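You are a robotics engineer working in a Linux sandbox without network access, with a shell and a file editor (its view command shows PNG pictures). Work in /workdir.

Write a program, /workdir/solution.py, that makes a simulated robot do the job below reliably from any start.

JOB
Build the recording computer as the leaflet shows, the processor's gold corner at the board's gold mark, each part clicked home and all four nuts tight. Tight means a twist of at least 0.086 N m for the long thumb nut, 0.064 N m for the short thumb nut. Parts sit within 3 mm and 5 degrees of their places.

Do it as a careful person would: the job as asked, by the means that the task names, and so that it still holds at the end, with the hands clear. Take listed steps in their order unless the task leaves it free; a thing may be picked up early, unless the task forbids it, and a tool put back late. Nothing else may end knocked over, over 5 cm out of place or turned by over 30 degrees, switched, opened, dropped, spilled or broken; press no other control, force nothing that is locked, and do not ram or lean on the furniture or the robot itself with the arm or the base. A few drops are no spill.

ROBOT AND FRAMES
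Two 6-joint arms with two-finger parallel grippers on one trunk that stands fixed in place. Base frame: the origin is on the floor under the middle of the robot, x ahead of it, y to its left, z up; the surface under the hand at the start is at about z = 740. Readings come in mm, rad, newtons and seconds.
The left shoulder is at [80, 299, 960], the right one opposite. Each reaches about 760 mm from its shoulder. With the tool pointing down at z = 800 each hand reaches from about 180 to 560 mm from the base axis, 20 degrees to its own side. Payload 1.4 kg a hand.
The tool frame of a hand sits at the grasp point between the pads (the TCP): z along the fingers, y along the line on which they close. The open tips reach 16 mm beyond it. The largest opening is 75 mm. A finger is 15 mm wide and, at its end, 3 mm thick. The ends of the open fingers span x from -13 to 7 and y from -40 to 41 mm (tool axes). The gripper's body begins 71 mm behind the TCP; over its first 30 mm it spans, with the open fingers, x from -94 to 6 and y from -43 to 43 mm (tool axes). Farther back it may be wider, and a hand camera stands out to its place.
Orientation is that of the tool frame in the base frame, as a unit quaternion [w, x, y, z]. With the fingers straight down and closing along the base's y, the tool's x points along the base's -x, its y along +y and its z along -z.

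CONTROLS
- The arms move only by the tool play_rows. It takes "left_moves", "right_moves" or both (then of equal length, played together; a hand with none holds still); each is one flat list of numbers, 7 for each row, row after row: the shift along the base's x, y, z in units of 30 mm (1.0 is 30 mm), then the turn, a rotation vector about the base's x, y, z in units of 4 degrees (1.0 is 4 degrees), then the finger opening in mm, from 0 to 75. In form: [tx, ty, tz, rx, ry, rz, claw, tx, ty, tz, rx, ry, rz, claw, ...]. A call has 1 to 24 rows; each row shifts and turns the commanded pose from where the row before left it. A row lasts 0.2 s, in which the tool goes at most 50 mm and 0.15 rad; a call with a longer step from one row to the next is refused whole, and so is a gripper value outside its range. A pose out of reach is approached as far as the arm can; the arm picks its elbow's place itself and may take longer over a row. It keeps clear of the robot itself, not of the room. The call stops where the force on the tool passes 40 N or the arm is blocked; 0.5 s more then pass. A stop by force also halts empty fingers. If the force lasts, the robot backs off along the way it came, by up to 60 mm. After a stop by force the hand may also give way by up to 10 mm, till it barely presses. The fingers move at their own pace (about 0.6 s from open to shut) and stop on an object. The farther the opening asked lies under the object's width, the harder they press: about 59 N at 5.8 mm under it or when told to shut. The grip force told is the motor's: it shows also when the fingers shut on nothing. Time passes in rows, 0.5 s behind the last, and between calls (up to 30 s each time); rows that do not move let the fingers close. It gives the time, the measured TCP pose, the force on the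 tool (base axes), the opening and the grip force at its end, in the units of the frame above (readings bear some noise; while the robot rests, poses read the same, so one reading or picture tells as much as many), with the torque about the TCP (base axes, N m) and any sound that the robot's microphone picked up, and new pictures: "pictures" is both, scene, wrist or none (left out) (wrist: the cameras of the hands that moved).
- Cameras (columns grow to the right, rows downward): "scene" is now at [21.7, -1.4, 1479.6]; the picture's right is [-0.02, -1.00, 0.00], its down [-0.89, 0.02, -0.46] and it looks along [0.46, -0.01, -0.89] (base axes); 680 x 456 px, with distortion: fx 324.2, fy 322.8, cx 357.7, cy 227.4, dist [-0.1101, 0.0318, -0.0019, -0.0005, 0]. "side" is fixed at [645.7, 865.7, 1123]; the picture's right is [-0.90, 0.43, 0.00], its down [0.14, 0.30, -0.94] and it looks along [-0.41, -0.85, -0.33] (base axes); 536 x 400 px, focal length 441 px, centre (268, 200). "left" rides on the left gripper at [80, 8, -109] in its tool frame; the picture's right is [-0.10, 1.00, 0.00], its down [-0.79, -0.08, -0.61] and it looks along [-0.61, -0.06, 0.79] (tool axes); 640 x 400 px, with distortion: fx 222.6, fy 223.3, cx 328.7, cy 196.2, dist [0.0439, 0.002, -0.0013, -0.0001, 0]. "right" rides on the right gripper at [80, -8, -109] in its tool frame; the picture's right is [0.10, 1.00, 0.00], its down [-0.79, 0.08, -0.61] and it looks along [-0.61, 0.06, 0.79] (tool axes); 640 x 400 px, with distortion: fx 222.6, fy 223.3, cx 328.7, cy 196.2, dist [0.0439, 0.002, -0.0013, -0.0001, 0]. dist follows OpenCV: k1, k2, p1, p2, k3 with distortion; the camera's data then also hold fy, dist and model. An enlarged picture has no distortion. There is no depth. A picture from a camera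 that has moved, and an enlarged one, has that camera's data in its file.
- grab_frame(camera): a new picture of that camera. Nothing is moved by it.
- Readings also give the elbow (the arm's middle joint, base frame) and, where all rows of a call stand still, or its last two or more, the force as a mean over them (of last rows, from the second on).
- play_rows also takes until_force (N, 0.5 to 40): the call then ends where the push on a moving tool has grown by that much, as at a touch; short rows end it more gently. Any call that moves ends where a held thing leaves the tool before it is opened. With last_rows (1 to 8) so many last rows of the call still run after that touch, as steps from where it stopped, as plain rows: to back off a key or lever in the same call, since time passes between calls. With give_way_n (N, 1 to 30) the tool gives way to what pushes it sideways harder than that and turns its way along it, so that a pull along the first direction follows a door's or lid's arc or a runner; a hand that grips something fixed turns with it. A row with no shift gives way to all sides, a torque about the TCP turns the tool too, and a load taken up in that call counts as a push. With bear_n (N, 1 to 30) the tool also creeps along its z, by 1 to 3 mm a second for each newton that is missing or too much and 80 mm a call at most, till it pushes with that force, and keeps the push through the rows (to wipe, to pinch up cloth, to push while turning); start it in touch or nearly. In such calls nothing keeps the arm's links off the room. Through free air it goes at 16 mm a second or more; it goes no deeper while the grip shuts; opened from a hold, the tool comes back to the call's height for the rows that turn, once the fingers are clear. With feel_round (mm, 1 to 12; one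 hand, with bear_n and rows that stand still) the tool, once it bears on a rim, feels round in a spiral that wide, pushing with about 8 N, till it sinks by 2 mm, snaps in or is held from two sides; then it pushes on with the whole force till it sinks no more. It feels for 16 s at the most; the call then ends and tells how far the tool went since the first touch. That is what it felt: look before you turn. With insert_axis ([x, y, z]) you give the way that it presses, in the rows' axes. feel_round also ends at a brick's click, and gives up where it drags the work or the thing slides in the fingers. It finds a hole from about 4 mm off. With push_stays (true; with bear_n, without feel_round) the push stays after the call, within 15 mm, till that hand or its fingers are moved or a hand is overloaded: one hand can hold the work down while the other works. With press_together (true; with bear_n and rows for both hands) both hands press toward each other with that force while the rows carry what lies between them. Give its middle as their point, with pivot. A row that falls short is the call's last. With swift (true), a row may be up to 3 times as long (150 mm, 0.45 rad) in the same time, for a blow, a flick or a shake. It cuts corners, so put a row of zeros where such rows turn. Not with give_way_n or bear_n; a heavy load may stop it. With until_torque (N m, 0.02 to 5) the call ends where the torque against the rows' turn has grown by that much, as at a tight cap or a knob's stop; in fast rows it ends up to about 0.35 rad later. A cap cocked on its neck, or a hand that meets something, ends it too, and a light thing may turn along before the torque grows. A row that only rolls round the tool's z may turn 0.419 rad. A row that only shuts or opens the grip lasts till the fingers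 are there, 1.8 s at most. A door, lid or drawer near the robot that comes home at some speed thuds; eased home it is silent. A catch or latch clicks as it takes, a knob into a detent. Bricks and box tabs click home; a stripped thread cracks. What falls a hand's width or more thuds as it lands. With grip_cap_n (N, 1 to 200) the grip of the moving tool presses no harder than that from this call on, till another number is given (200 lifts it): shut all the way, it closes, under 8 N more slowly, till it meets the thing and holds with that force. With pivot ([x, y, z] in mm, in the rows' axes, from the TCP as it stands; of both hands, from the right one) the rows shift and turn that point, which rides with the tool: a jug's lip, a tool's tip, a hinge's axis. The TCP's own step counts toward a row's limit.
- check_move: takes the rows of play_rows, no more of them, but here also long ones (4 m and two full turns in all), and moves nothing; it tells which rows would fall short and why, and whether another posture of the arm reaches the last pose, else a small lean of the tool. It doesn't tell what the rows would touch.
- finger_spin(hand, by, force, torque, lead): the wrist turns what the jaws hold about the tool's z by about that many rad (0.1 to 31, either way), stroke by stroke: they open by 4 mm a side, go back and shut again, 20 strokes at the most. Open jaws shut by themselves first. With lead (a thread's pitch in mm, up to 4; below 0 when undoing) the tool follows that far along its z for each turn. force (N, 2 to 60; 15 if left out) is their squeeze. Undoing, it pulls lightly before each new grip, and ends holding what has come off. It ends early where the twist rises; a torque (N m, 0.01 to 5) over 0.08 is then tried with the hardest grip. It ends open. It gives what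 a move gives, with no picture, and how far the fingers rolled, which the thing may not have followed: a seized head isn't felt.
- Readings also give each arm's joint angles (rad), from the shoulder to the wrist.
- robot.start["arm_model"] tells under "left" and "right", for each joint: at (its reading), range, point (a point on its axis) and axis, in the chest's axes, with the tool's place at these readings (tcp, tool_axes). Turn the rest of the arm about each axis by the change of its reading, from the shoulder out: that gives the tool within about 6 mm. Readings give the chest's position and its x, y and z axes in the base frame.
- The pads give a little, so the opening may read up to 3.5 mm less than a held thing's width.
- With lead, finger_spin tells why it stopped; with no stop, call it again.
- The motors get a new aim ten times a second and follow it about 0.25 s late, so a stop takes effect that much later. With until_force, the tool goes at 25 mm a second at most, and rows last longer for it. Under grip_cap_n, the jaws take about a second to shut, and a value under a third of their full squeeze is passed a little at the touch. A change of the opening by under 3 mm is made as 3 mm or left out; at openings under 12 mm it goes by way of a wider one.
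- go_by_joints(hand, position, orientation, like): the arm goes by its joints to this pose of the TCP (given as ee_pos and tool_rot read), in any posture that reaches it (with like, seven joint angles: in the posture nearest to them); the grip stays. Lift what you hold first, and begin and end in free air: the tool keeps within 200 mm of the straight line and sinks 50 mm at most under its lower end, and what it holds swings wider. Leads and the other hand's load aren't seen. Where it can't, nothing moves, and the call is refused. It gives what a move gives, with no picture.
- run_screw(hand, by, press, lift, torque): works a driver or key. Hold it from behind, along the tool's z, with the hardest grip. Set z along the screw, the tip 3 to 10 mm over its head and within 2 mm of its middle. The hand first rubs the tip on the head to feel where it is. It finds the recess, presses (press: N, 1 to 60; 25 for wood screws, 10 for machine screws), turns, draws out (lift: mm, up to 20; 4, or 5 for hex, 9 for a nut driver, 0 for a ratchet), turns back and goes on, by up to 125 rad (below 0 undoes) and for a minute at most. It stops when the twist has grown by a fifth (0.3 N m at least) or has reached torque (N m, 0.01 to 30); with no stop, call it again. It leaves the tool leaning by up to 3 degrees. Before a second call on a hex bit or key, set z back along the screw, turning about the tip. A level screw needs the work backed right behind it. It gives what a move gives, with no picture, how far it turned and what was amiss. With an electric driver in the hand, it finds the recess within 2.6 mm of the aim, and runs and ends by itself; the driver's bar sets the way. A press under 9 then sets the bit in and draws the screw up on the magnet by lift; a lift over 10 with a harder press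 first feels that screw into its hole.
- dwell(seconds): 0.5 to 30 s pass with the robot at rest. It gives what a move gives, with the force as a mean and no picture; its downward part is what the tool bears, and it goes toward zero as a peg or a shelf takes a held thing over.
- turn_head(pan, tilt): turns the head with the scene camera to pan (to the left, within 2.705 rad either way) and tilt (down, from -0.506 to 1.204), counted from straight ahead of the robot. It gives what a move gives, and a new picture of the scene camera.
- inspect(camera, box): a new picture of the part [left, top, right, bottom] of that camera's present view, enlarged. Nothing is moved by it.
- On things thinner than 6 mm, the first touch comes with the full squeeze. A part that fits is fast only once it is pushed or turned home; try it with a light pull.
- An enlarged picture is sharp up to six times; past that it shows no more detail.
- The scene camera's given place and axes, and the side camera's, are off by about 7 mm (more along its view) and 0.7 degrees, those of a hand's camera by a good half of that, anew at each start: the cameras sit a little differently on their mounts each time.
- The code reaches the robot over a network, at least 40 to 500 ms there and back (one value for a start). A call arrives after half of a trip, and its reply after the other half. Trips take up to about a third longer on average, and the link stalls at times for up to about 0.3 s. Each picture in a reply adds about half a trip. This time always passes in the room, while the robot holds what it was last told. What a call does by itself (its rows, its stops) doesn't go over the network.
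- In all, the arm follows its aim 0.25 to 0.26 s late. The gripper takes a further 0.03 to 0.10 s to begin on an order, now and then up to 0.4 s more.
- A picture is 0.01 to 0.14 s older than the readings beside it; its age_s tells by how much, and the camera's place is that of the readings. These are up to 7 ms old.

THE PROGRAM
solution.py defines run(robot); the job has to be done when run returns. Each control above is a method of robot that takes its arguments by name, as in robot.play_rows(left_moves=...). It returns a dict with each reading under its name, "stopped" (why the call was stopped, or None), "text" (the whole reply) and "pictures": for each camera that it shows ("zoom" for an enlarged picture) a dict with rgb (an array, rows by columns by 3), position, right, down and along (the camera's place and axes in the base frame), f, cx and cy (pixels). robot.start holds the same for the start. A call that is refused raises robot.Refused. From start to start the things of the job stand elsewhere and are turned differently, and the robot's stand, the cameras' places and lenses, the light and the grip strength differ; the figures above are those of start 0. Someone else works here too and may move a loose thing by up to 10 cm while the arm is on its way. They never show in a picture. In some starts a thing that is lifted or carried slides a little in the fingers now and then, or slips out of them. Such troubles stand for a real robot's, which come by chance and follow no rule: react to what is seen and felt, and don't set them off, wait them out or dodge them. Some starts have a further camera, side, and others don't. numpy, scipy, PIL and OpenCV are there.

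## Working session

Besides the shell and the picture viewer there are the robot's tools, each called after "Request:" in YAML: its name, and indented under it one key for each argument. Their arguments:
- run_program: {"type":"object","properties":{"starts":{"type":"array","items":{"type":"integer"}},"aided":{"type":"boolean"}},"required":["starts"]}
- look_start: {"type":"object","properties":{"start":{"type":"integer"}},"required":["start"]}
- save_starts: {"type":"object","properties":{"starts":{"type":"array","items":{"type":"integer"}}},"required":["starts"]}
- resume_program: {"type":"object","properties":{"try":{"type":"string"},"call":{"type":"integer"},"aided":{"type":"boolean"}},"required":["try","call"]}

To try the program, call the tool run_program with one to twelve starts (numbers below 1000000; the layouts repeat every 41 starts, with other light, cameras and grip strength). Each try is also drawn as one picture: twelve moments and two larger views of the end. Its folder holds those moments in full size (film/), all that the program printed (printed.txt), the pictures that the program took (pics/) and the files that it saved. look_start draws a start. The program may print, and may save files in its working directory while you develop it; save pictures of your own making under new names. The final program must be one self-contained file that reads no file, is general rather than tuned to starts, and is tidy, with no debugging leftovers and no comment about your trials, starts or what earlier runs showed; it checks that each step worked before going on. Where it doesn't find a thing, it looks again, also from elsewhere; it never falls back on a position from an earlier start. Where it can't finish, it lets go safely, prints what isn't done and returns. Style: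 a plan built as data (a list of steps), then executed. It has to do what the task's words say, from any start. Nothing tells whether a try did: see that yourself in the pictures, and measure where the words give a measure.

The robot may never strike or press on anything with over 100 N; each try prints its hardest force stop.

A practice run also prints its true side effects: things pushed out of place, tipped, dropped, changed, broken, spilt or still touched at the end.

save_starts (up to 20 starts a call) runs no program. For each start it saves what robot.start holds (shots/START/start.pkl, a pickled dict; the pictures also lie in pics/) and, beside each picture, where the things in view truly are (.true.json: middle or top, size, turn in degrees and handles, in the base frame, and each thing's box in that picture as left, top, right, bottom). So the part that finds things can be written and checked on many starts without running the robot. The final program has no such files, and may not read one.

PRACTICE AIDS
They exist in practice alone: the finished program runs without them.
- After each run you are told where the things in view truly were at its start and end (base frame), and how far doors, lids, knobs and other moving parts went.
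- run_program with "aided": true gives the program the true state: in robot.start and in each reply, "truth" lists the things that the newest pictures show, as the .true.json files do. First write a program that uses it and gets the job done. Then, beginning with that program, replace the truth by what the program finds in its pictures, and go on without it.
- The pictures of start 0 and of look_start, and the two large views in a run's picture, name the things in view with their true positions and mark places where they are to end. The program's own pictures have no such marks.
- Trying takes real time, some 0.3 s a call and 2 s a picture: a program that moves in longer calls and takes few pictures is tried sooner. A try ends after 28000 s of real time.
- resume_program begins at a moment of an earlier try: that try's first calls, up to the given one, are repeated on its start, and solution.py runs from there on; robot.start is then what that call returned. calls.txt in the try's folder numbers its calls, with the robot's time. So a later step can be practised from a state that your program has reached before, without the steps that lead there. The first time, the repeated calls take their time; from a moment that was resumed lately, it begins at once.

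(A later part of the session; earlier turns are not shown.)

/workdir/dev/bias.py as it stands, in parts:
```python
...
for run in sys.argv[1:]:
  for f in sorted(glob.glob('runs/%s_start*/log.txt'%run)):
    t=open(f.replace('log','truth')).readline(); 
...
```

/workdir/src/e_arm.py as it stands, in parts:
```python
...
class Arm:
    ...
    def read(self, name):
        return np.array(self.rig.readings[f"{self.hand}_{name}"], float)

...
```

Request:
run_program:
  starts: [8,9,10,11,12,13,14,15,16,17,18,19]
  aided: true

```text
start 8: the program ran to its end; ended at 4666 s after 2877 calls; force stops 2, the hardest at 43 N; side effects: none; picture: runs/035_start8/film.png
truly, at the start (base frame, mm): open computer frame middle [442.0, -45.0, 791.0], turned -87.0 degrees; processor middle [606.0, -332.0, 769.0], turned -100.0 degrees; heat sink middle [464.0, -424.0, 760.0], turned 71.0 degrees; long thumb nut middle [404.0, -274.0, 763.0], turned 30.0 degrees; long thumb nut middle [299.0, -288.0, 773.0], turned -81.0 degrees; cooling fan middle [323.0, -526.0, 750.0], turned -27.0 degrees; memory stick middle [584.0, 302.0, 766.0], turned -83.0 degrees; memory stick middle [588.0, 268.0, 766.0], turned -83.0 degrees; memory stick middle [592.0, 236.0, 766.0], turned -83.0 degrees; memory stick middle [595.0, 204.0, 766.0], turned -83.0 degrees; chip cooler middle [487.0, -282.0, 750.0], turned -169.0 degrees; graphics card middle [361.0, 271.0, 780.0], turned -88.0 degrees; sound card middle [302.0, 288.0, 779.0], turned -88.0 degrees; short thumb nut middle [305.0, -379.0, 758.0], turned -85.0 degrees; short thumb nut middle [363.0, -442.0, 748.0], turned 164.0 degrees; drive middle [597.0, -383.0, 795.0], turned -100.0 degrees
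truly, at the end (base frame, mm): open computer frame middle [441.0, -45.0, 791.0], turned -87.0 degrees; processor middle [490.0, -24.0, 774.0], turned -87.0 degrees; heat sink middle [491.0, -26.0, 797.0], turned -87.0 degrees; long thumb nut middle [493.0, -76.0, 806.0], turned -8.0 degrees; long thumb nut middle [488.0, 28.0, 808.0], turned -112.0 degrees; cooling fan middle [491.0, -26.0, 823.0], turned 93.0 degrees; memory stick middle [584.0, 302.0, 766.0], turned -83.0 degrees; memory stick middle [588.0, 268.0, 766.0], turned -83.0 degrees; memory stick middle [488.0, -129.0, 786.0], turned -87.0 degrees; memory stick middle [353.0, 73.0, 780.0], turned -126.0 degrees; chip cooler middle [487.0, -282.0, 750.0], turned -169.0 degrees; graphics card middle [361.0, 271.0, 780.0], turned -88.0 degrees; sound card middle [302.0, 288.0, 779.0], turned -88.0 degrees; short thumb nut middle [375.0, 111.0, 841.0], turned -103.0 degrees; short thumb nut middle [330.0, 108.0, 841.0], turned 105.0 degrees; drive middle [478.0, -170.0, 803.0], turned 93.0 degrees
FAILED click in memory stick 2 the right arm did not get there: None
The right arm stays where it is: there is no room for the memory stick.
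FAILED click in memory stick 1 the memory stick is not to be made out in the other hand
The left arm stays where it is: there is no room for the memory stick.
FAILED click in memory stick 3 the memory stick is not to be made out in the other hand
The left arm stays where it is: there is no room for the memory stick.
FAILED click in the chip cooler the memory stick does not go home
The right arm stays where it is: there is no room for the memory stick.
FAILED click in the graphics card the right arm did not get there: None
The right arm stays where it is: there is no room for the memory stick.
FAILED click in the sound card the right arm did not get there: None
The right arm stays where it is: there is no room for the memory stick.
The computer is built.

start 9: the program ran to its end; ended at 2282 s after 1491 calls; force stops 0; side effects: none; picture: runs/035_start9/film.png
truly, at the start (base frame, mm): open computer frame middle [417.0, -6.0, 791.0], turned -2.0 degrees; processor middle [537.0, -227.0, 769.0], turned -59.0 degrees; heat sink middle [381.0, -250.0, 760.0], turned -88.0 degrees; long thumb nut middle [313.0, -197.0, 763.0], turned -66.0 degrees; long thumb nut middle [268.0, -234.0, 773.0], turned 125.0 degrees; cooling fan middle [307.0, -457.0, 750.0], turned 74.0 degrees; memory stick middle [462.0, 363.0, 766.0], turned -68.0 degrees; memory stick middle [474.0, 331.0, 766.0], turned -68.0 degrees; memory stick middle [486.0, 301.0, 766.0], turned -68.0 degrees; memory stick middle [498.0, 271.0, 766.0], turned -68.0 degrees; chip cooler middle [373.0, -369.0, 750.0], turned 7.0 degrees; graphics card middle [322.0, 379.0, 780.0], turned -91.0 degrees; sound card middle [377.0, 547.0, 748.0], turned -38.0 degrees; short thumb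 nut middle [220.0, -296.0, 748.0], turned 89.0 degrees; short thumb nut middle [309.0, -349.0, 748.0], turned -113.0 degrees; drive middle [563.0, -272.0, 795.0], turned -59.0 degrees
truly, at the end (base frame, mm): open computer frame middle [417.0, -6.0, 791.0], turned -2.0 degrees; processor middle [400.0, 45.0, 774.0], turned -2.0 degrees; heat sink middle [402.0, 46.0, 797.0], turned -2.0 degrees; long thumb nut middle [452.0, 43.0, 806.0], turned -23.0 degrees; long thumb nut middle [348.0, 46.0, 808.0], turned -41.0 degrees; cooling fan middle [402.0, 46.0, 823.0], turned 178.0 degrees; memory stick middle [296.0, 40.0, 786.0], turned 178.0 degrees; memory stick middle [318.0, 39.0, 786.0], turned 178.0 degrees; memory stick middle [482.0, 34.0, 786.0], turned 178.0 degrees; memory stick middle [504.0, 33.0, 786.0], turned 178.0 degrees; chip cooler middle [478.0, -90.0, 777.0], turned 88.0 degrees; graphics card middle [335.0, -67.0, 801.0], turned -2.0 degrees; sound card middle [314.0, -110.0, 801.0], turned -3.0 degrees; short thumb nut middle [256.0, -59.0, 841.0], turned 77.0 degrees; short thumb nut middle [255.0, -104.0, 841.0], turned -61.0 degrees; drive middle [573.0, 20.0, 803.0], turned -2.0 degrees
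The computer is built.

start 10: the program ran to its end; ended at 2342 s after 1175 calls; force stops 0; side effects: none; picture: runs/035_start10/film.png
truly, at the start (base frame, mm): open computer frame middle [407.0, 41.0, 791.0], turned -88.0 degrees; processor middle [519.0, -271.0, 769.0], turned -115.0 degrees; heat sink middle [358.0, -226.0, 760.0], turned -86.0 degrees; long thumb nut middle [285.0, -201.0, 763.0], turned -28.0 degrees; long thumb nut middle [189.0, -264.0, 773.0], turned -97.0 degrees; cooling fan middle [361.0, -378.0, 750.0], turned -102.0 degrees; memory stick middle [506.0, 419.0, 766.0], turned -92.0 degrees; memory stick middle [504.0, 385.0, 766.0], turned -92.0 degrees; memory stick middle [503.0, 353.0, 766.0], turned -92.0 degrees; memory stick middle [502.0, 321.0, 766.0], turned -92.0 degrees; chip cooler middle [206.0, -114.0, 750.0], turned 141.0 degrees; graphics card middle [361.0, 427.0, 752.0], turned 96.0 degrees; sound card middle [220.0, 395.0, 779.0], turned -94.0 degrees; short thumb nut middle [275.0, -251.0, 748.0], turned -171.0 degrees; short thumb nut middle [274.0, -354.0, 748.0], turned -40.0 degrees; drive middle [496.0, -318.0, 795.0], turned -115.0 degrees
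truly, at the end (base frame, mm): open computer frame middle [407.0, 41.0, 791.0], turned -87.0 degrees; processor middle [456.0, 61.0, 774.0], turned -87.0 degrees; heat sink middle [457.0, 59.0, 797.0], turned -88.0 degrees; long thumb nut middle [459.0, 9.0, 806.0], turned -120.0 degrees; long thumb nut middle [454.0, 113.0, 808.0], turned 162.0 degrees; cooling fan middle [457.0, 59.0, 823.0], turned -88.0 degrees; memory stick middle [443.0, 164.0, 786.0], turned -87.0 degrees; memory stick middle [444.0, 142.0, 786.0], turned -88.0 degrees; memory stick middle [451.0, -22.0, 786.0], turned -88.0 degrees; memory stick middle [452.0, -44.0, 786.0], turned -87.0 degrees; chip cooler middle [328.0, -27.0, 777.0], turned -88.0 degrees; graphics card middle [340.0, 118.0, 801.0], turned -88.0 degrees; sound card middle [296.0, 136.0, 800.0], turned -89.0 degrees; short thumb nut middle [342.0, 197.0, 841.0], turned 178.0 degrees; short thumb nut middle [297.0, 195.0, 841.0], turned -9.0 degrees; drive middle [444.0, -113.0, 803.0], turned -87.0 degrees
The computer is built.

start 11: the program ran to its end; ended at 2228 s after 1374 calls; force stops 0; side effects: none; picture: runs/035_start11/film.png
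truly, at the start (base frame, mm): open computer frame middle [328.0, -29.0, 791.0], turned -86.0 degrees; processor middle [478.0, -280.0, 769.0], turned -89.0 degrees; heat sink middle [298.0, -328.0, 760.0], turned -93.0 degrees; long thumb nut middle [237.0, -256.0, 763.0], turned -170.0 degrees; long thumb nut middle [210.0, -328.0, 773.0], turned 102.0 degrees; cooling fan middle [332.0, -510.0, 750.0], turned 132.0 degrees; memory stick middle [420.0, 335.0, 766.0], turned -86.0 degrees; memory stick middle [422.0, 301.0, 766.0], turned -86.0 degrees; memory stick middle [424.0, 269.0, 766.0], turned -86.0 degrees; memory stick middle [426.0, 237.0, 766.0], turned -86.0 degrees; chip cooler middle [516.0, -91.0, 750.0], turned 58.0 degrees; graphics card middle [276.0, 298.0, 780.0], turned -89.0 degrees; sound card middle [216.0, 316.0, 779.0], turned -89.0 degrees; short thumb nut middle [184.0, -397.0, 758.0], turned -95.0 degrees; short thumb nut middle [382.0, -417.0, 748.0], turned 20.0 degrees; drive middle [479.0, -332.0, 795.0], turned -89.0 degrees
truly, at the end (base frame, mm): open computer frame middle [328.0, -28.0, 791.0], turned -86.0 degrees; processor middle [376.0, -7.0, 774.0], turned -86.0 degrees; heat sink middle [378.0, -7.0, 798.0], turned -86.0 degrees; long thumb nut middle [380.0, -59.0, 806.0], turned 131.0 degrees; long thumb nut middle [207.0, -334.0, 756.0], turned 104.0 degrees; cooling fan middle [378.0, -8.0, 823.0], turned -86.0 degrees; memory stick middle [361.0, 96.0, 786.0], turned -86.0 degrees; memory stick middle [363.0, 74.0, 786.0], turned -86.0 degrees; memory stick middle [375.0, -89.0, 786.0], turned -86.0 degrees; memory stick middle [375.0, -111.0, 786.0], turned -86.0 degrees; chip cooler middle [250.0, -98.0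, 777.0], turned 94.0 degrees; graphics card middle [259.0, 48.0, 800.0], turned -86.0 degrees; sound card middle [215.0, 63.0, 800.0], turned -88.0 degrees; short thumb nut middle [214.0, 123.0, 841.0], turned -123.0 degrees; short thumb nut middle [259.0, 126.0, 841.0], turned 37.0 degrees; drive middle [366.0, -153.0, 803.0], turned 94.0 degrees
FAILED screw on long nut 1 the long nut is not as it was seen
The computer is built.

start 12: the program ran to its end; ended at 2519 s after 1464 calls; force stops 2, the hardest at 46 N; side effects: none; picture: runs/035_start12/film.png
truly, at the start (base frame, mm): open computer frame middle [310.0, 71.0, 791.0], turned -99.0 degrees; processor middle [546.0, -223.0, 769.0], turned -103.0 degrees; heat sink middle [330.0, -208.0, 760.0], turned 75.0 degrees; long thumb nut middle [245.0, -167.0, 763.0], turned -100.0 degrees; long thumb nut middle [184.0, -273.0, 773.0], turned -92.0 degrees; cooling fan middle [390.0, -340.0, 750.0], turned -38.0 degrees; memory stick middle [468.0, 419.0, 766.0], turned -87.0 degrees; memory stick middle [470.0, 384.0, 766.0], turned -87.0 degrees; memory stick middle [471.0, 353.0, 766.0], turned -87.0 degrees; memory stick middle [473.0, 321.0, 766.0], turned -87.0 degrees; chip cooler middle [289.0, -451.0, 750.0], turned 99.0 degrees; graphics card middle [279.0, 389.0, 780.0], turned -99.0 degrees; sound card middle [219.0, 533.0, 756.0], turned -80.0 degrees; short thumb nut middle [266.0, -363.0, 748.0], turned -81.0 degrees; drive middle [534.0, -274.0, 795.0], turned -103.0 degrees; drive middle [527.0, -309.0, 795.0], turned -103.0 degrees
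truly, at the end (base frame, mm): open computer frame middle [310.0, 71.0, 791.0], turned -99.0 degrees; processor middle [362.0, 80.0, 774.0], turned -99.0 degrees; heat sink middle [362.0, 82.0, 797.0], turned 80.0 degrees; long thumb nut middle [371.0, 132.0, 806.0], turned -77.0 degrees; long thumb nut middle [354.0, 29.0, 808.0], turned 0.0 degrees; cooling fan middle [362.0, 82.0, 823.0], turned -10.0 degrees; memory stick middle [337.0, -21.0, 786.0], turned 81.0 degrees; memory stick middle [367.0, 163.0, 786.0], turned -99.0 degrees; memory stick middle [341.0, 1.0, 786.0], turned -99.0 degrees; memory stick middle [473.0, 320.0, 766.0], turned -87.0 degrees; chip cooler middle [219.0, 21.0, 777.0], turned 80.0 degrees; graphics card middle [261.0, 161.0, 800.0], turned -100.0 degrees; sound card middle [221.0, 186.0, 800.0], turned -101.0 degrees; short thumb nut middle [351.0, -397.0, 749.0], turned -25.0 degrees; short thumb nut middle [279.0, 237.0, 841.0], turned 28.0 degrees; drive middle [315.0, -87.0, 803.0], turned -99.0 degrees
FAILED click in memory stick 3 the left arm did not get there: None
FAILED screw on short nut 2 the short nut has left the hand
The right arm stays where it is: the short nut has left the hand.
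The computer is built.

start 13: the program ran to its end; ended at 2808 s after 1471 calls; force stops 0; side effects: none; picture: runs/035_start13/film.png
truly, at the start (base frame, mm): open computer frame middle [458.0, -27.0, 791.0], turned -82.0 degrees; processor middle [600.0, -338.0, 769.0], turned -71.0 degrees; heat sink middle [419.0, -330.0, 760.0], turned -102.0 degrees; long thumb nut middle [278.0, -129.0, 763.0], turned 158.0 degrees; long thumb nut middle [300.0, -384.0, 773.0], turned -90.0 degrees; cooling fan middle [514.0, -509.0, 750.0], turned 139.0 degrees; memory stick middle [496.0, 332.0, 766.0], turned -89.0 degrees; memory stick middle [496.0, 297.0, 766.0], turned -89.0 degrees; memory stick middle [497.0, 265.0, 766.0], turned -89.0 degrees; memory stick middle [497.0, 233.0, 766.0], turned -89.0 degrees; chip cooler middle [367.0, -512.0, 750.0], turned 33.0 degrees; graphics card middle [364.0, 314.0, 780.0], turned -84.0 degrees; sound card middle [304.0, 328.0, 779.0], turned -84.0 degrees; short thumb nut middle [516.0, -300.0, 748.0], turned 77.0 degrees; short thumb nut middle [255.0, -493.0, 749.0], turned -91.0 degrees; drive middle [617.0, -387.0, 795.0], turned -71.0 degrees
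truly, at the end (base frame, mm): open computer frame middle [460.0, -28.0, 791.0], turned -82.0 degrees; processor middle [507.0, -4.0, 774.0], turned -82.0 degrees; heat sink middle [507.0, -2.0, 798.0], turned 99.0 degrees; long thumb nut middle [462.0, 60.0, 774.0], turned 104.0 degrees; long thumb nut middle [500.0, 48.0, 806.0], turned -17.0 degrees; cooling fan middle [507.0, -1.0, 823.0], turned -171.0 degrees; memory stick middle [510.0, -86.0, 786.0], turned -82.0 degrees; memory stick middle [484.0, 98.0, 786.0], turned -82.0 degrees; memory stick middle [487.0, 77.0, 786.0], turned -82.0 degrees; memory stick middle [514.0, -107.0, 786.0], turned -82.0 degrees; chip cooler middle [388.0, -103.0, 777.0], turned -172.0 degrees; graphics card middle [386.0, 43.0, 800.0], turned -82.0 degrees; sound card middle [340.0, 55.0, 800.0], turned -83.0 degrees; short thumb nut middle [380.0, 121.0, 841.0], turned 161.0 degrees; short thumb nut middle [336.0, 115.0, 841.0], turned 51.0 degrees; drive middle [508.0, -150.0, 803.0], turned 98.0 degrees
FAILED screw on long nut 2 the long nut is not as it was seen
The computer is built.

start 14: the program ran to its end; ended at 2495 s after 1529 calls; force stops 0; side effects: none; picture: runs/035_start14/film.png
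truly, at the start (base frame, mm): open computer frame middle [516.0, 158.0, 791.0], turned -78.0 degrees; processor middle [672.0, -164.0, 769.0], turned -79.0 degrees; heat sink middle [536.0, -135.0, 760.0], turned 86.0 degrees; long thumb nut middle [447.0, -130.0, 763.0], turned -101.0 degrees; long thumb nut middle [402.0, -165.0, 763.0], turned 142.0 degrees; cooling fan middle [418.0, -337.0, 750.0], turned 68.0 degrees; memory stick middle [564.0, 492.0, 766.0], turned -89.0 degrees; memory stick middle [565.0, 458.0, 766.0], turned -89.0 degrees; memory stick middle [565.0, 426.0, 766.0], turned -89.0 degrees; memory stick middle [566.0, 394.0, 766.0], turned -89.0 degrees; chip cooler middle [508.0, -281.0, 750.0], turned 64.0 degrees; graphics card middle [607.0, 601.0, 752.0], turned -178.0 degrees; sound card middle [316.0, 529.0, 760.0], turned 25.0 degrees; short thumb nut middle [319.0, -139.0, 749.0], turned -98.0 degrees; short thumb nut middle [346.0, -231.0, 758.0], turned 127.0 degrees; drive middle [682.0, -215.0, 795.0], turned -79.0 degrees
truly, at the end (base frame, mm): open computer frame middle [516.0, 158.0, 791.0], turned -78.0 degrees; processor middle [561.0, 186.0, 774.0], turned -78.0 degrees; heat sink middle [562.0, 185.0, 797.0], turned 102.0 degrees; long thumb nut middle [572.0, 135.0, 806.0], turned -103.0 degrees; long thumb nut middle [551.0, 237.0, 808.0], turned -107.0 degrees; cooling fan middle [562.0, 184.0, 823.0], turned -78.0 degrees; memory stick middle [532.0, 286.0, 786.0], turned -78.0 degrees; memory stick middle [536.0, 264.0, 786.0], turned -78.0 degrees; memory stick middle [569.0, 104.0, 786.0], turned -78.0 degrees; memory stick middle [574.0, 82.0, 786.0], turned -78.0 degrees; chip cooler middle [448.0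, 79.0, 777.0], turned 11.0 degrees; graphics card middle [438.0, 225.0, 800.0], turned -79.0 degrees; sound card middle [392.0, 234.0, 801.0], turned -80.0 degrees; short thumb nut middle [383.0, 293.0, 841.0], turned -9.0 degrees; short thumb nut middle [427.0, 302.0, 841.0], turned 129.0 degrees; drive middle [571.0, 40.0, 803.0], turned 102.0 degrees
The computer is built.

start 15: the program ran to its end; ended at 2883 s after 1938 calls; force stops 1, the hardest at 40 N; side effects: none; picture: runs/035_start15/film.png
truly, at the start (base frame, mm): open computer frame middle [455.0, 14.0, 791.0], turned -80.0 degrees; processor middle [481.0, -280.0, 769.0], turned -88.0 degrees; heat sink middle [368.0, -278.0, 760.0], turned -101.0 degrees; long thumb nut middle [232.0, -141.0, 763.0], turned 68.0 degrees; long thumb nut middle [299.0, -279.0, 763.0], turned 41.0 degrees; cooling fan middle [409.0, -472.0, 750.0], turned -51.0 degrees; memory stick middle [515.0, 373.0, 766.0], turned -102.0 degrees; memory stick middle [508.0, 340.0, 766.0], turned -102.0 degrees; memory stick middle [501.0, 309.0, 766.0], turned -102.0 degrees; memory stick middle [495.0, 277.0, 766.0], turned -102.0 degrees; chip cooler middle [605.0, -411.0, 750.0], turned -74.0 degrees; graphics card middle [250.0, 174.0, 758.0], turned 173.0 degrees; sound card middle [271.0, 359.0, 779.0], turned -81.0 degrees; short thumb nut middle [268.0, -349.0, 758.0], turned -74.0 degrees; short thumb nut middle [335.0, -476.0, 748.0], turned 101.0 degrees; drive middle [483.0, -332.0, 795.0], turned -88.0 degrees
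truly, at the end (base frame, mm): open computer frame middle [454.0, 14.0, 791.0], turned -80.0 degrees; processor middle [501.0, 41.0, 774.0], turned -80.0 degrees; heat sink middle [501.0, 39.0, 797.0], turned -80.0 degrees; long thumb nut middle [509.0, -11.0, 806.0], turned 159.0 degrees; long thumb nut middle [492.0, 91.0, 808.0], turned 144.0 degrees; cooling fan middle [502.0, 39.0, 823.0], turned 10.0 degrees; memory stick middle [510.0, -64.0, 786.0], turned -80.0 degrees; memory stick middle [475.0, 141.0, 786.0], turned -80.0 degrees; memory stick middle [479.0, 120.0, 786.0], turned -80.0 degrees; memory stick middle [507.0, -42.0, 787.0], turned -81.0 degrees; chip cooler middle [384.0, -63.0, 777.0], turned -80.0 degrees; graphics card middle [244.0, 174.0, 757.0], turned 173.0 degrees; sound card middle [333.0, 94.0, 801.0], turned -82.0 degrees; short thumb nut middle [370.0, 161.0, 841.0], turned -114.0 degrees; short thumb nut middle [326.0, 153.0, 841.0], turned -132.0 degrees; drive middle [505.0, -106.0, 803.0], turned 100.0 degrees
FAILED click in the graphics card the fingers met something beside the graphics card
The computer is built.

start 16: the program ran to its end; ended at 2166 s after 1254 calls; force stops 0; side effects: none; picture: runs/035_start16/film.png
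truly, at the start (base frame, mm): open computer frame middle [359.0, 123.0, 791.0], turned -93.0 degrees; processor middle [494.0, -262.0, 769.0], turned -104.0 degrees; heat sink middle [359.0, -140.0, 760.0], turned -177.0 degrees; long thumb nut middle [254.0, -113.0, 763.0], turned 85.0 degrees; long thumb nut middle [340.0, -213.0, 763.0], turned 43.0 degrees; cooling fan middle [249.0, -408.0, 750.0], turned 129.0 degrees; memory stick middle [547.0, 456.0, 766.0], turned -105.0 degrees; memory stick middle [538.0, 423.0, 766.0], turned -105.0 degrees; memory stick middle [529.0, 392.0, 766.0], turned -105.0 degrees; memory stick middle [521.0, 361.0, 766.0], turned -105.0 degrees; chip cooler middle [555.0, 127.0, 750.0], turned 164.0 degrees; graphics card middle [343.0, 478.0, 780.0], turned -84.0 degrees; sound card middle [283.0, 491.0, 779.0], turned -84.0 degrees; short thumb nut middle [386.0, -261.0, 748.0], turned -146.0 degrees; short thumb nut middle [333.0, -272.0, 748.0], turned -156.0 degrees; drive middle [481.0, -312.0, 795.0], turned -104.0 degrees
truly, at the end (base frame, mm): open computer frame middle [359.0, 123.0, 791.0], turned -93.0 degrees; processor middle [410.0, 138.0, 774.0], turned -93.0 degrees; heat sink middle [409.0, 140.0, 797.0], turned -93.0 degrees; long thumb nut middle [413.0, 191.0, 806.0], turned -39.0 degrees; long thumb nut middle [408.0, 87.0, 808.0], turned -35.0 degrees; cooling fan middle [409.0, 140.0, 823.0], turned 178.0 degrees; memory stick middle [399.0, 57.0, 786.0], turned -93.0 degrees; memory stick middle [406.0, 221.0, 786.0], turned -93.0 degrees; memory stick middle [407.0, 243.0, 786.0], turned -93.0 degrees; memory stick middle [487.0, 336.0, 749.0], turned -105.0 degrees; chip cooler middle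 [275.0, 63.0, 777.0], turned -3.0 degrees; graphics card middle [300.0, 206.0, 801.0], turned -93.0 degrees; sound card middle [258.0, 228.0, 801.0], turned -94.0 degrees; short thumb nut middle [309.0, 284.0, 841.0], turned -21.0 degrees; short thumb nut middle [264.0, 287.0, 841.0], turned 174.0 degrees; drive middle [382.0, -33.0, 803.0], turned 87.0 degrees
FAILED click in memory stick 4 the memory stick cannot be brought to its place as it lies
The computer is built.

start 17: the program ran to its end; ended at 2307 s after 1436 calls; force stops 0; side effects: none; picture: runs/035_start17/film.png
truly, at the start (base frame, mm): open computer frame middle [398.0, 140.0, 791.0], turned 85.0 degrees; processor middle [550.0, -190.0, 769.0], turned -106.0 degrees; heat sink middle [376.0, -145.0, 760.0], turned -106.0 degrees; long thumb nut middle [276.0, -115.0, 773.0], turned -165.0 degrees; long thumb nut middle [257.0, -168.0, 773.0], turned -98.0 degrees; cooling fan middle [314.0, -364.0, 750.0], turned 126.0 degrees; memory stick middle [535.0, 470.0, 766.0], turned -94.0 degrees; memory stick middle [533.0, 435.0, 766.0], turned -94.0 degrees; memory stick middle [531.0, 403.0, 766.0], turned -94.0 degrees; memory stick middle [528.0, 372.0, 766.0], turned -94.0 degrees; chip cooler middle [484.0, -375.0, 750.0], turned -68.0 degrees; graphics card middle [300.0, 524.0, 780.0], turned -85.0 degrees; sound card middle [295.0, 398.0, 756.0], turned -175.0 degrees; short thumb nut middle [249.0, -217.0, 758.0], turned -98.0 degrees; short thumb nut middle [330.0, -260.0, 748.0], turned 131.0 degrees; drive middle [536.0, -240.0, 795.0], turned -106.0 degrees
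truly, at the end (base frame, mm): open computer frame middle [398.0, 140.0, 791.0], turned 85.0 degrees; processor middle [346.0, 126.0, 774.0], turned 85.0 degrees; heat sink middle [346.0, 126.0, 798.0], turned -94.0 degrees; long thumb nut middle [351.0, 178.0, 806.0], turned 112.0 degrees; long thumb nut middle [342.0, 83.0, 808.0], turned 77.0 degrees; cooling fan middle [346.0, 126.0, 823.0], turned 175.0 degrees; memory stick middle [345.0, 22.0, 786.0], turned -95.0 degrees; memory stick middle [347.0, 44.0, 786.0], turned -95.0 degrees; memory stick middle [361.0, 207.0, 786.0], turned -95.0 degrees; memory stick middle [363.0, 229.0, 786.0], turned -95.0 degrees; chip cooler middle [485.0, 197.0, 777.0], turned 85.0 degrees; graphics card middle [454.0, 54.0, 801.0], turned 85.0 degrees; sound card middle [294.0, 399.0, 757.0], turned -174.0 degrees; short thumb nut middle [442.0, -24.0, 841.0], turned -38.0 degrees; short thumb nut middle [487.0, -27.0, 841.0], turned -131.0 degrees; drive middle [379.0, 269.0, 803.0], turned 85.0 degrees
FAILED screw on long nut 1 the long nut cannot be brought to its place as it lies
FAILED click in the sound card the fingers met something beside the sound card
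The computer is built.

start 18: the program ran to its end; ended at 2165 s after 1396 calls; force stops 0; side effects: none; picture: runs/035_start18/film.png
truly, at the start (base frame, mm): open computer frame middle [508.0, 31.0, 791.0], turned 167.0 degrees; processor middle [573.0, -275.0, 769.0], turned -93.0 degrees; heat sink middle [472.0, -235.0, 760.0], turned -96.0 degrees; long thumb nut middle [334.0, -205.0, 773.0], turned -88.0 degrees; long thumb nut middle [335.0, -255.0, 773.0], turned -88.0 degrees; cooling fan middle [425.0, -444.0, 750.0], turned -128.0 degrees; memory stick middle [622.0, 351.0, 766.0], turned -117.0 degrees; memory stick middle [606.0, 321.0, 766.0], turned -117.0 degrees; memory stick middle [592.0, 292.0, 766.0], turned -117.0 degrees; memory stick middle [577.0, 264.0, 766.0], turned -117.0 degrees; chip cooler middle [588.0, -202.0, 750.0], turned -172.0 degrees; graphics card middle [412.0, 339.0, 780.0], turned -95.0 degrees; sound card middle [355.0, 363.0, 779.0], turned -95.0 degrees; short thumb nut middle [398.0, -250.0, 748.0], turned -162.0 degrees; short thumb nut middle [393.0, -355.0, 748.0], turned -82.0 degrees; drive middle [570.0, -327.0, 795.0], turned -93.0 degrees
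truly, at the end (base frame, mm): open computer frame middle [507.0, 31.0, 791.0], turned 167.0 degrees; processor middle [513.0, -21.0, 774.0], turned 167.0 degrees; heat sink middle [515.0, -21.0, 797.0], turned -13.0 degrees; long thumb nut middle [564.0, -34.0, 806.0], turned 60.0 degrees; long thumb nut middle [462.0, -10.0, 808.0], turned -30.0 degrees; cooling fan middle [515.0, -21.0, 823.0], turned -103.0 degrees; memory stick middle [616.0, -38.0, 786.0], turned 166.0 degrees; memory stick middle [595.0, -33.0, 786.0], turned 166.0 degrees; memory stick middle [414.0, 10.0, 786.0], turned 166.0 degrees; memory stick middle [435.0, 5.0, 786.0], turned 166.0 degrees; chip cooler middle [464.0, 126.0, 777.0], turned 167.0 degrees; graphics card middle [600.0, 74.0, 801.0], turned 166.0 degrees; sound card middle [628.0, 113.0, 800.0], turned 166.0 degrees; short thumb nut middle [686.0, 95.0, 842.0], turned 39.0 degrees; short thumb nut middle [675.0, 51.0, 845.0], turned -156.0 degrees; drive middle [377.0, 31.0, 803.0], turned -13.0 degrees
FAILED screw on short nut 1 there is no room to turn the nut
The computer is built.

start 19: the program ran to its end; ended at 2650 s after 1357 calls; force stops 0; side effects: none; picture: runs/035_start19/film.png
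truly, at the start (base frame, mm): open computer frame middle [368.0, 26.0, 791.0], turned -96.0 degrees; processor middle [549.0, -284.0, 769.0], turned -102.0 degrees; heat sink middle [397.0, -290.0, 760.0], turned 39.0 degrees; long thumb nut middle [228.0, -278.0, 773.0], turned 179.0 degrees; long thumb nut middle [251.0, -318.0, 773.0], turned -87.0 degrees; cooling fan middle [643.0, -176.0, 750.0], turned -111.0 degrees; memory stick middle [475.0, 349.0, 766.0], turned -90.0 degrees; memory stick middle [475.0, 315.0, 766.0], turned -90.0 degrees; memory stick middle [475.0, 283.0, 766.0], turned -90.0 degrees; memory stick middle [475.0, 251.0, 766.0], turned -90.0 degrees; chip cooler middle [547.0, -494.0, 750.0], turned 47.0 degrees; graphics card middle [305.0, 349.0, 780.0], turned -81.0 degrees; sound card middle [541.0, 461.0, 748.0], turned 148.0 degrees; short thumb nut middle [290.0, -339.0, 749.0], turned 97.0 degrees; short thumb nut middle [360.0, -410.0, 748.0], turned 65.0 degrees; drive middle [539.0, -335.0, 795.0], turned -102.0 degrees
truly, at the end (base frame, mm): open computer frame middle [368.0, 26.0, 791.0], turned -96.0 degrees; processor middle [420.0, 38.0, 774.0], turned -96.0 degrees; heat sink middle [419.0, 40.0, 797.0], turned 84.0 degrees; long thumb nut middle [426.0, 90.0, 806.0], turned 172.0 degrees; long thumb nut middle [414.0, -13.0, 808.0], turned 133.0 degrees; cooling fan middle [419.0, 40.0, 823.0], turned -6.0 degrees; memory stick middle [400.0, -64.0, 786.0], turned -97.0 degrees; memory stick middle [403.0, -42.0, 787.0], turned -96.0 degrees; memory stick middle [420.0, 121.0, 786.0], turned -97.0 degrees; memory stick middle [423.0, 143.0, 786.0], turned -96.0 degrees; chip cooler middle [280.0, -28.0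, 777.0], turned -96.0 degrees; graphics card middle [314.0, 113.0, 800.0], turned -97.0 degrees; sound card middle [273.0, 137.0, 801.0], turned -98.0 degrees; short thumb nut middle [283.0, 195.0, 841.0], turned -70.0 degrees; short thumb nut middle [328.0, 191.0, 841.0], turned 156.0 degrees; drive middle [381.0, -131.0, 803.0], turned 84.0 degrees
The computer is built.
```

```bash
cd /workdir; for s in 9 10 14 16 19; do echo "== $s"; awk '/=====/{if(n)print name,"strokes",n,m; n=0; name=$0; m=""} /^strokes/{sp=$3; m=m" span"sp} /^  stroke/{n++} /measure/{m=m" | "$0}' runs/035_start$s/log.txt | sed -e 's/@.* strokes/ strokes/' -e 's/  */ /g'| cut -c1-190; tail -1 runs/035_start$s/truth.txt | tr ';' '\n' | grep -E "heat|long|fan" | tr '\n' ';'; echo; done; ls v | head -50
```

```text
== 9
===== screw on long nut 2 strokes 14 | measure 0.70 [-1.4 -3.0 0.0|-3.1 2.4 -1.3] | measure 0.81 [0.1 -0.2 -0.1|-0.0 -0.2 -0.1] span195 | stroke -0.06 F [-2.5 1.9 -0.1] 17.6 [-0.2 0.5 -179.8
===== screw on long nut 1 strokes 10 | measure 0.88 [-0.2 0.2 0.0|0.3 0.2 -0.9] span195 | stroke -0.05 F [-1.1 2.1 0.3] 17.8 [-0.5 0.6 92.9|2.6 -1.5 -2.5] stopped in row 15 (left hand): the 
===== screw on short nut 1 strokes 13 | measure 0.93 [0.0 -0.0 -0.0|0.6 0.1 -1.2] span195 | stroke -0.08 F [ 2.6 -3.7 2.5] 18.8 [0.4 -0.1 158.1|2.0 -1.0 -0.5] stopped in row 6 (left hand): t
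===== screw on short nut 2 strokes 13 | measure 0.91 [-0.4 0.8 -0.3|-0.1 0.0 0.3] span195 | stroke -0.11 F [ 0.5 -0.3 0.7] 17.7 [-0.1 0.5 141.2|3.4 -3.4 1.7] stopped in row 9 (left hand): th
 heat sink [402.0, 46.0, 797.0] y-2.0 t1; long thumb nut [452.0, 43.0, 806.0] y-23.0 t0; long thumb nut [348.0, 46.0, 808.0] y-41.0 t0; cooling fan [402.0, 46.0, 823.0] y178.0 t1;
== 10
===== screw on long nut 2 strokes 14 | measure 0.82 [-0.0 0.2 -0.0|0.1 0.0 -0.3] span195 | stroke -0.01 F [ 4.2 -2.4 1.6] 18.9 [-0.8 0.2 19.3|-3.9 -3.0 0.6] stopped in row 24 (left hand): th
===== screw on long nut 1 strokes 10 | measure 0.78 [0.1 0.1 0.2|0.0 0.1 -0.0] span195 | stroke -0.05 F [-7.5 3.6 -0.5] 17.7 [0.1 0.3 67.4|1.4 0.5 -0.5] stopped in row 18 (left hand): the to
===== screw on short nut 1 strokes 13 | measure 0.82 [0.4 -0.2 -0.0|0.1 0.3 0.1] span195 | stroke -0.07 F [ 1.4 -0.6 1.3] 18.9 [0.4 0.4 171.9|1.3 1.0 0.5] stopped in row 4 (left hand): the t
===== screw on short nut 2 strokes 13 | measure 0.83 [-0.3 0.0 -0.0|-0.1 0.7 -1.0] span195 | stroke -0.12 F [1.2 0.2 1.2] 18.9 [0.3 -0.3 161.6|1.9 1.0 0.2] stopped in row 5 (left hand): the 
 heat sink [457.0, 59.0, 797.0] y-88.0 t1; long thumb nut [459.0, 9.0, 806.0] y-120.0 t0; long thumb nut [454.0, 113.0, 808.0] y162.0 t0; cooling fan [457.0, 59.0, 823.0] y-88.0 t1;
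== 14
===== screw on long nut 2 strokes 23 | measure 0.86 [0.1 0.1 0.0|-0.2 -0.1 -0.6] span120 | stroke -0.10 F [-3.4 2.3 -0.8] 17.7 [-0.4 -1.3 98.7|0.6 -7.4 1.6] stopped in row 4 (left hand): the
===== screw on long nut 1 strokes 10 | measure 0.86 [0.1 0.1 0.0|-0.1 0.1 -0.0] span180 | stroke -0.03 F [ 3. -0.8 0.8] 17.7 [-0.6 0.2 15.0|-0.2 -3.2 1.3] stopped in row 22 (left hand): the 
===== screw on short nut 1 strokes 13 | measure 0.90 [0.3 0.3 -0.0|-0.1 0.1 0.1] span195 | stroke -0.06 F [ 2.3 -1. 2.1] 18.6 [0.5 0.1 155.5|-0.3 -0.4 1.2] stopped in row 6 (left hand): the 
===== screw on short nut 2 strokes 13 | measure 0.79 [0.9 -0.0 0.1|0.3 0.1 -0.1] span195 | stroke -0.05 F [-1.6 0.1 -0.8] 17.9 [0.3 0.1 26.8|0.5 1.1 0.8] stopped in row 23 (left hand): the t
 heat sink [562.0, 185.0, 797.0] y102.0 t1; long thumb nut [572.0, 135.0, 806.0] y-103.0 t0; long thumb nut [551.0, 237.0, 808.0] y-107.0 t0; cooling fan [562.0, 184.0, 823.0] y-78.0 t1;
== 16
===== screw on long nut 1 strokes 15 | measure 0.80 [-0.1 0.0 -0.1|0.1 -0.1 -0.0] span195 | stroke -0.09 F [ 3.5 -0.5 2.3] 17.8 [0.5 0.1 159.4|0.4 -0.1 4.9] stopped in row 6 (left hand): the
===== screw on long nut 2 strokes 9 | measure 0.83 [-0.1 0.1 -0.0|-0.2 -0.1 0.2] span195 | stroke -0.01 F [ 2.5 -0.6 0.1] 17.8 [-0.2 0.4 123.2|3.0 -0.1 -0.0] stopped in row 10 (left hand): t
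===== screw on short nut 1 strokes 13 | measure 0.86 [-0.9 0.1 -0.1|-0.1 -0.4 0.5] span195 | stroke 0.02 F [ 1. 0.8 -0.2] 18.6 [2.1 0.6 157.2|-1.6 -1.8 0.6] stopped in row 6 (left hand): the
===== screw on short nut 2 strokes 13 | measure 0.84 [-0.8 0.3 -0.3|-0.3 -0.4 0.7] span195 | stroke -0.04 F [ 0.8 0.4 -0.2] 17.9 [1.8 0.2 137.9|-2.6 -0.6 0.4] stopped in row 9 (left hand): t
 heat sink [409.0, 140.0, 797.0] y-93.0 t1; long thumb nut [413.0, 191.0, 806.0] y-39.0 t0; long thumb nut [408.0, 87.0, 808.0] y-35.0 t0; cooling fan [409.0, 140.0, 823.0] y178.0 t1;
== 19
===== screw on long nut 1 strokes 14 | measure 0.84 [0.0 0.1 0.1|0.2 -0.2 -0.1] span195 span195 | stroke -0.03 F [-2.3 2.1 0.5] 18.8 [-0.2 0.4 9.8|0.2 -1.9 1.1] stopped in row 24 (left hand)
===== screw on long nut 2 strokes 10 | measure 0.82 [0.2 0.0 0.0|-0.3 0.1 -0.0] span195 | stroke -0.03 F [-5.5 -4.1 -0.5] 17.9 [-0.4 0.1 70.4|-1.5 2.2 3.3] stopped in row 18 (right hand): th
===== screw on short nut 1 strokes 13 | measure 0.85 [-0.4 0.1 0.0|-0.1 -0.3 0.3] span195 | stroke -0.03 F [ 2.3 -0.9 0.9] 18.1 [0.8 -0.1 162.1|0.6 0.2 0.3] stopped in row 5 (left hand): the
===== screw on short nut 2 strokes 13 | measure 0.88 [0.5 -0.3 0.1|0.2 0.1 0.1] span195 | stroke -0.04 F [2.3 0.8 1.2] 18.8 [-1.0 0.4 163.7|5.2 2.5 0.5] stopped in row 5 (left hand): the tor
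 heat sink [419.0, 40.0, 797.0] y84.0 t1; long thumb nut [426.0, 90.0, 806.0] y172.0 t0; long thumb nut [414.0, -13.0, 808.0] y133.0 t0; cooling fan [419.0, 40.0, 823.0] y-6.0 t1;
s.png
sheet0.png
sheet1.png
sheetA.png
t.png
```

```bash
cd /workdir; cat > dev/tab.py <<'EOF'
"""tab.py RUN [starts regex] : one line per step that was not smooth"""
import sys,re,glob
run=sys.argv[1]; pat=sys.argv[2] if len(sys.argv)>2 else '.*'; allsteps=len(sys.argv)>3
for f in sorted(glob.glob('runs/%s_start*/log.txt'%run),key=lambda f:int(re.findall(r'start(\d+)',f)[0])):
    s=re.findall(r'start(\d+)',f)[0]
    if not re.fullmatch(pat,s): continue
    steps=re.split(r'(?m)^===== ',open(f).read())[1:]
    for st in steps:
        L=st.split('\n'); name=re.sub(r'(click in|screw on|seat|the) ','',L[0].split(' @')[0]); call=re.findall(r'@(\d+)',L[0])[0]
        out=''; tries=0; prev=''
        for l in L[1:]:
            n=(re.findall(r'@(\d+)/',l) or [''])[0]
            if l.startswith('route'): out+='<'+'-'.join(re.findall(r"'(\w+)'",l))+'> '
            if l.startswith('  miss'): prev='m'
            if l.startswith(' lower') and prev=='m': out+='i'; tries+=1; prev=''
            if l.startswith('  press') and 'snap' in l: out+='*%s '%l.split()[1]
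            if 'SLIP' in l: out+='s'
            if l.startswith('TROUBLE'): out+=' !%s(%s) '%(n,re.sub(r'the (long nut|short nut|memory stick|graphics card|sound card) ','',' '.join(l.split()[2:-2]))[:34]); tries+=5
            if l.startswith('FAILED'): out+='FAILED'
        if tries>1 or allsteps: print(s,name,'@'+call,out[:420])
EOF
python dev/tab.py 035
```

```text
8 fan @392 <r15-r15>  !397(the fan is not as it was seen) <r15-r15> i*16 
8 memory stick 2 @522 <l45-l45> isisisi !711(the left arm did not get there: No) <l42-la56-ra61-r60>  !714(the left arm did not get there: No) <l53-la63-ra37-r45> iiiisi !870(the right arm did not get there: N) <r72-ra67-la44-l30>  !873(the right arm did not get there: N) FAILED
8 memory stick 1 @874 <r62-ra65-la60-l30>  !878(is not to be made out in the other) <r65-ra57-la40-l15>  !885(is not to be made out in the other) <r58-ra57-la40-l15> isisisiiiii !1138(does not go home) <l49-la64-ra37-r45>  !1142(is not to be made out in the other) FAILED
8 memory stick 3 @1144 <l64-la64-ra37-r45>  !1147(is not to be made out in the other) <l64-la83-ra47-ra48-la56-l0>  !1151(is not to be made out in the other) <l82-la64-ra37-r45>  !1155(is not to be made out in the other) <l64-la80-ra40-ra66-la39-l0>  !1159(is not to be made out in the other) FAILED
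8 chip cooler @1161 <l80-la25-ra48-r15> ss !1186(has turned in the hand) <r15-ra78-la54-la30-ra71-r0> siiiiiiii !1426(does not go home) <r9-r8> iiisisisiii !1626(does not go home) <r27-ra53-la68-la39-ra41-r15> iiiiiiii !1854(does not go home) FAILED
8 graphics card @1855 <r17-r17>  !1863(the right arm did not get there: N) <r17-r16>  !1866(the right arm did not get there: N) <r15-r16>  !1869(the right arm did not get there: N) <r14-ra75-la35-la41-ra74-r30>  !1905(the right arm did not get there: N) FAILED
8 sound card @1906 <r33-ra58-la66-la77-ra58-r15>  !1948(the right arm did not get there: N) <r16-r15>  !1955(the right arm did not get there: N) <r16-r15>  !1962(the right arm did not get there: N) <r16-ra41-la63-la54-ra77-r30>  !2004(the right arm did not get there: N) FAILED
8 short nut 1 @2005 <r33-ra55-la77-l60> si<r15-r15> i
9 heat sink @95 <r15-r15>  !99(the heat sink is not as it was see) <r15-r15> i
9 long nut 2 @175 <r15-r15> si !220(sits askew) <l3-l0> i
9 graphics card @747 <l0-l0> ii*16 
9 sound card @829 <l19-la38-ra62-r30>  !847(was not caught) <l4-la21-ra79-r30>  !890(was not caught) <l11-la68-ra52-r15>  !936(was not caught) <l4-la35-ra59-r30> si*28 
9 short nut 2 @1162 <r30-r45-r30-r60>  !1206(the right arm did not get there: N) <r1-r0-r45-r30-l0-l0> si
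10 long nut 1 @266 <l30-l30>  !269(needs another grasp) <l45-l45-l0-l0> si
10 graphics card @667 <l31-la90-ra44-r15> sii*16 
11 processor @74 <r0-r0> ii
11 long nut 1 @303 <r0-r0>  !320(has left the hand) <r21-r60-r0-r0>  !348(is not as it was seen) <l1-l8-l37-l45>  !375(is not as it was seen) <l40-l45-l0-l0>  !403(is not as it was seen) FAILED
11 memory stick 2 @502 <l15-l15> iiisiii*12 
11 short nut 2 @1057  !1060(no short nut was in sight) <r31-r45-r0-r0> s !1089(is not as it was seen) <r31-r45-r0-r0> i !1152(the frame has moved) <r8-r0> i
12 processor @50 <r15-r15>  !55(the right arm did not get there: s) <r30-r30>  !57(the right arm did not get there: s) <r45-r45> i
12 fan @420 <r15-r15>  !425(the fan is not as it was seen) <r15-r15> ii*20 
12 memory stick 3 @517 <l15-la48-ra68-ra68-la76-l45> i !592(the left arm did not get there: No) <l40-l44>  !595(the left arm did not get there: No) <l36-l44> i !613(the left arm did not get there: No) <l40-l44>  !616(the left arm did not get there: No) FAILED
12 memory stick 1 @631 <l30-l30> ii*16 
12 memory stick 4 @752 <r0-ra67-la50-l15>  !758(is not as it was seen) <r2-ra73-la44-l15> iiiiii*9  !941(the left arm did not get there: No) <l1-l0> i*16 
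12 short nut 2 @1286 <>  !1291(cannot be brought to its place as ) <>  !1295(cannot be brought to its place as ) <>  !1299(cannot be brought to its place as ) <r30-r30-r45-r30-l0-l0>  !1328(has left the hand) FAILED
12 drive 1 @1330 <r9-r30-r45-r30-l0-l0>  !1331(has left the hand) <r15-r15> i*16 
12 drive 2 @1391  !1400(no drive was in sight) <>  !1405(the drive is not as it was seen) <r15-r15> i*16 
13 long nut 2 @149 <r44-r45-r15-r15>  !154(is not as it was seen) <r46-r45-r15-r15>  !180(is not as it was seen) <r44-r45-r15-r15>  !206(is not as it was seen) <r46-r45-r15-r15>  !232(is not as it was seen) FAILED
13 long nut 1 @234 <r1-r8-l37-l45>  !237(is not as it was seen) <l0-l0> i !309(is not in its seat) <r30-r30> i
13 fan @472 <r15-r15> iiii*20 
13 memory stick 1 @710 <l15-l15> isi*20 
13 short nut 2 @1093  !1096(no short nut was in sight) <r45-r30-l0-l0>  !1102(is not as it was seen) <r45-r45> i
13 drive 1 @1275 <r29-r30> i !1326(the right arm did not get there: N) <r27-r29> ii !1372(the right arm did not get there: N) <r27-r29> i !1399(the right arm did not get there: N) <r27-ra58-la66-la44-ra74-r15> i*20 
14 heat sink @137 <>  !144(the heat sink cannot be brought to) <>  !148(the heat sink cannot be brought to) <l59-l60> i
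14 graphics card @759 <>  !765(cannot be brought to its place as ) <l43-l45-r45-ra41-la60-l0> si*12 
14 sound card @856 <l14-la66-ra43-r45>  !878(was not caught) <l1-la62-ra54-ra48-la53-l0> si*12 
14 short nut 2 @1129 <r1-r0-r45-r30-l0-l0>  !1143(has left the hand) <l31-l45-l0-l0> iiii
15 memory stick 2 @527 <l30-l30> iiisiisiii !772(does not go home) <l33-l33> iiiiiiii !1094(the left arm did not get there: No) <l32-l34>  !1097(the left arm did not get there: No) <l28-la67-ra62-ra74-la64-l30> isisisisisi*12 
15 graphics card @1456 <r10-ra75-la32-l0>  !1469(the fingers met something beside t) <r11-ra75-la32-l0>  !1488(the fingers met something beside t) <r11-ra75-la32-l0>  !1507(the fingers met something beside t) <r11-ra75-la32-l0>  !1517(the fingers met something beside t) FAILED
15 short nut 2 @1693 <r15-r15> ii
16 memory stick 3 @445 <l5-l0>  !477(has left the hand) <l16-l15> ii*16 
16 memory stick 4 @661 <>  !665(cannot be brought to its place as ) <>  !669(cannot be brought to its place as ) <>  !673(cannot be brought to its place as ) <>  !677(cannot be brought to its place as ) FAILED
16 short nut 1 @837 <r0-r0-l0-l0>  !874(needs another grasp) <l0-l0>  !878(needs another grasp) <l15-l15> i
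16 short nut 2 @1002 <r0-r0-l0-l0>  !1035(needs another grasp) <l0-l0> i
17 processor @53 <r15-r15-r15-r15>  !57(the processor is not as it was see) <r15-r15-r15-r15> si
17 long nut 1 @339 <r0-r0>  !345(needs another grasp) <r0-r0> i !386(is not in its seat) <>  !411(cannot be brought to its place as ) <>  !411(cannot be brought to its place as ) FAILED
17 memory stick 1 @549 <l16-l15> iisisiiisisi*12 
17 sound card @991 <>  !996(cannot be brought to its place as ) <l22-la35-ra59-r30>  !1005(the fingers met something beside t) <l22-la48-ra39-r30>  !1014(the fingers met something beside t) <l21-l15-r45-ra64-la34-l15>  !1023(the fingers met something beside t) FAILED
17 drive 2 @1289 <r60-ra51-la38-l0>  !1322(the right arm did not get there: o) <l36-l0> i*20 
17 drive 1 @1356 <r60-ra51-la38-l0>  !1397(the right arm did not get there: o) <l35-l0> i*20 
18 short nut 1 @1224 <r30-r45-r15-r75> i !1293(there is no room to turn the nut)  !1294(there is no room to turn the nut)  !1295(there is no room to turn the nut)  !1296(there is no room to turn the nut) FAILED
19 long nut 1 @158 <r15-r15> i !223(the nut is not between the fingers) 
19 memory stick 3 @527 <l4-l0> ii*12 
19 memory stick 2 @646 <l15-l15> ii
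19 short nut 1 @929 <r30-r30> ii
19 short nut 2 @1092 <r29-r45-l15-l15>  !1127(needs another grasp) <l15-l15> i
```

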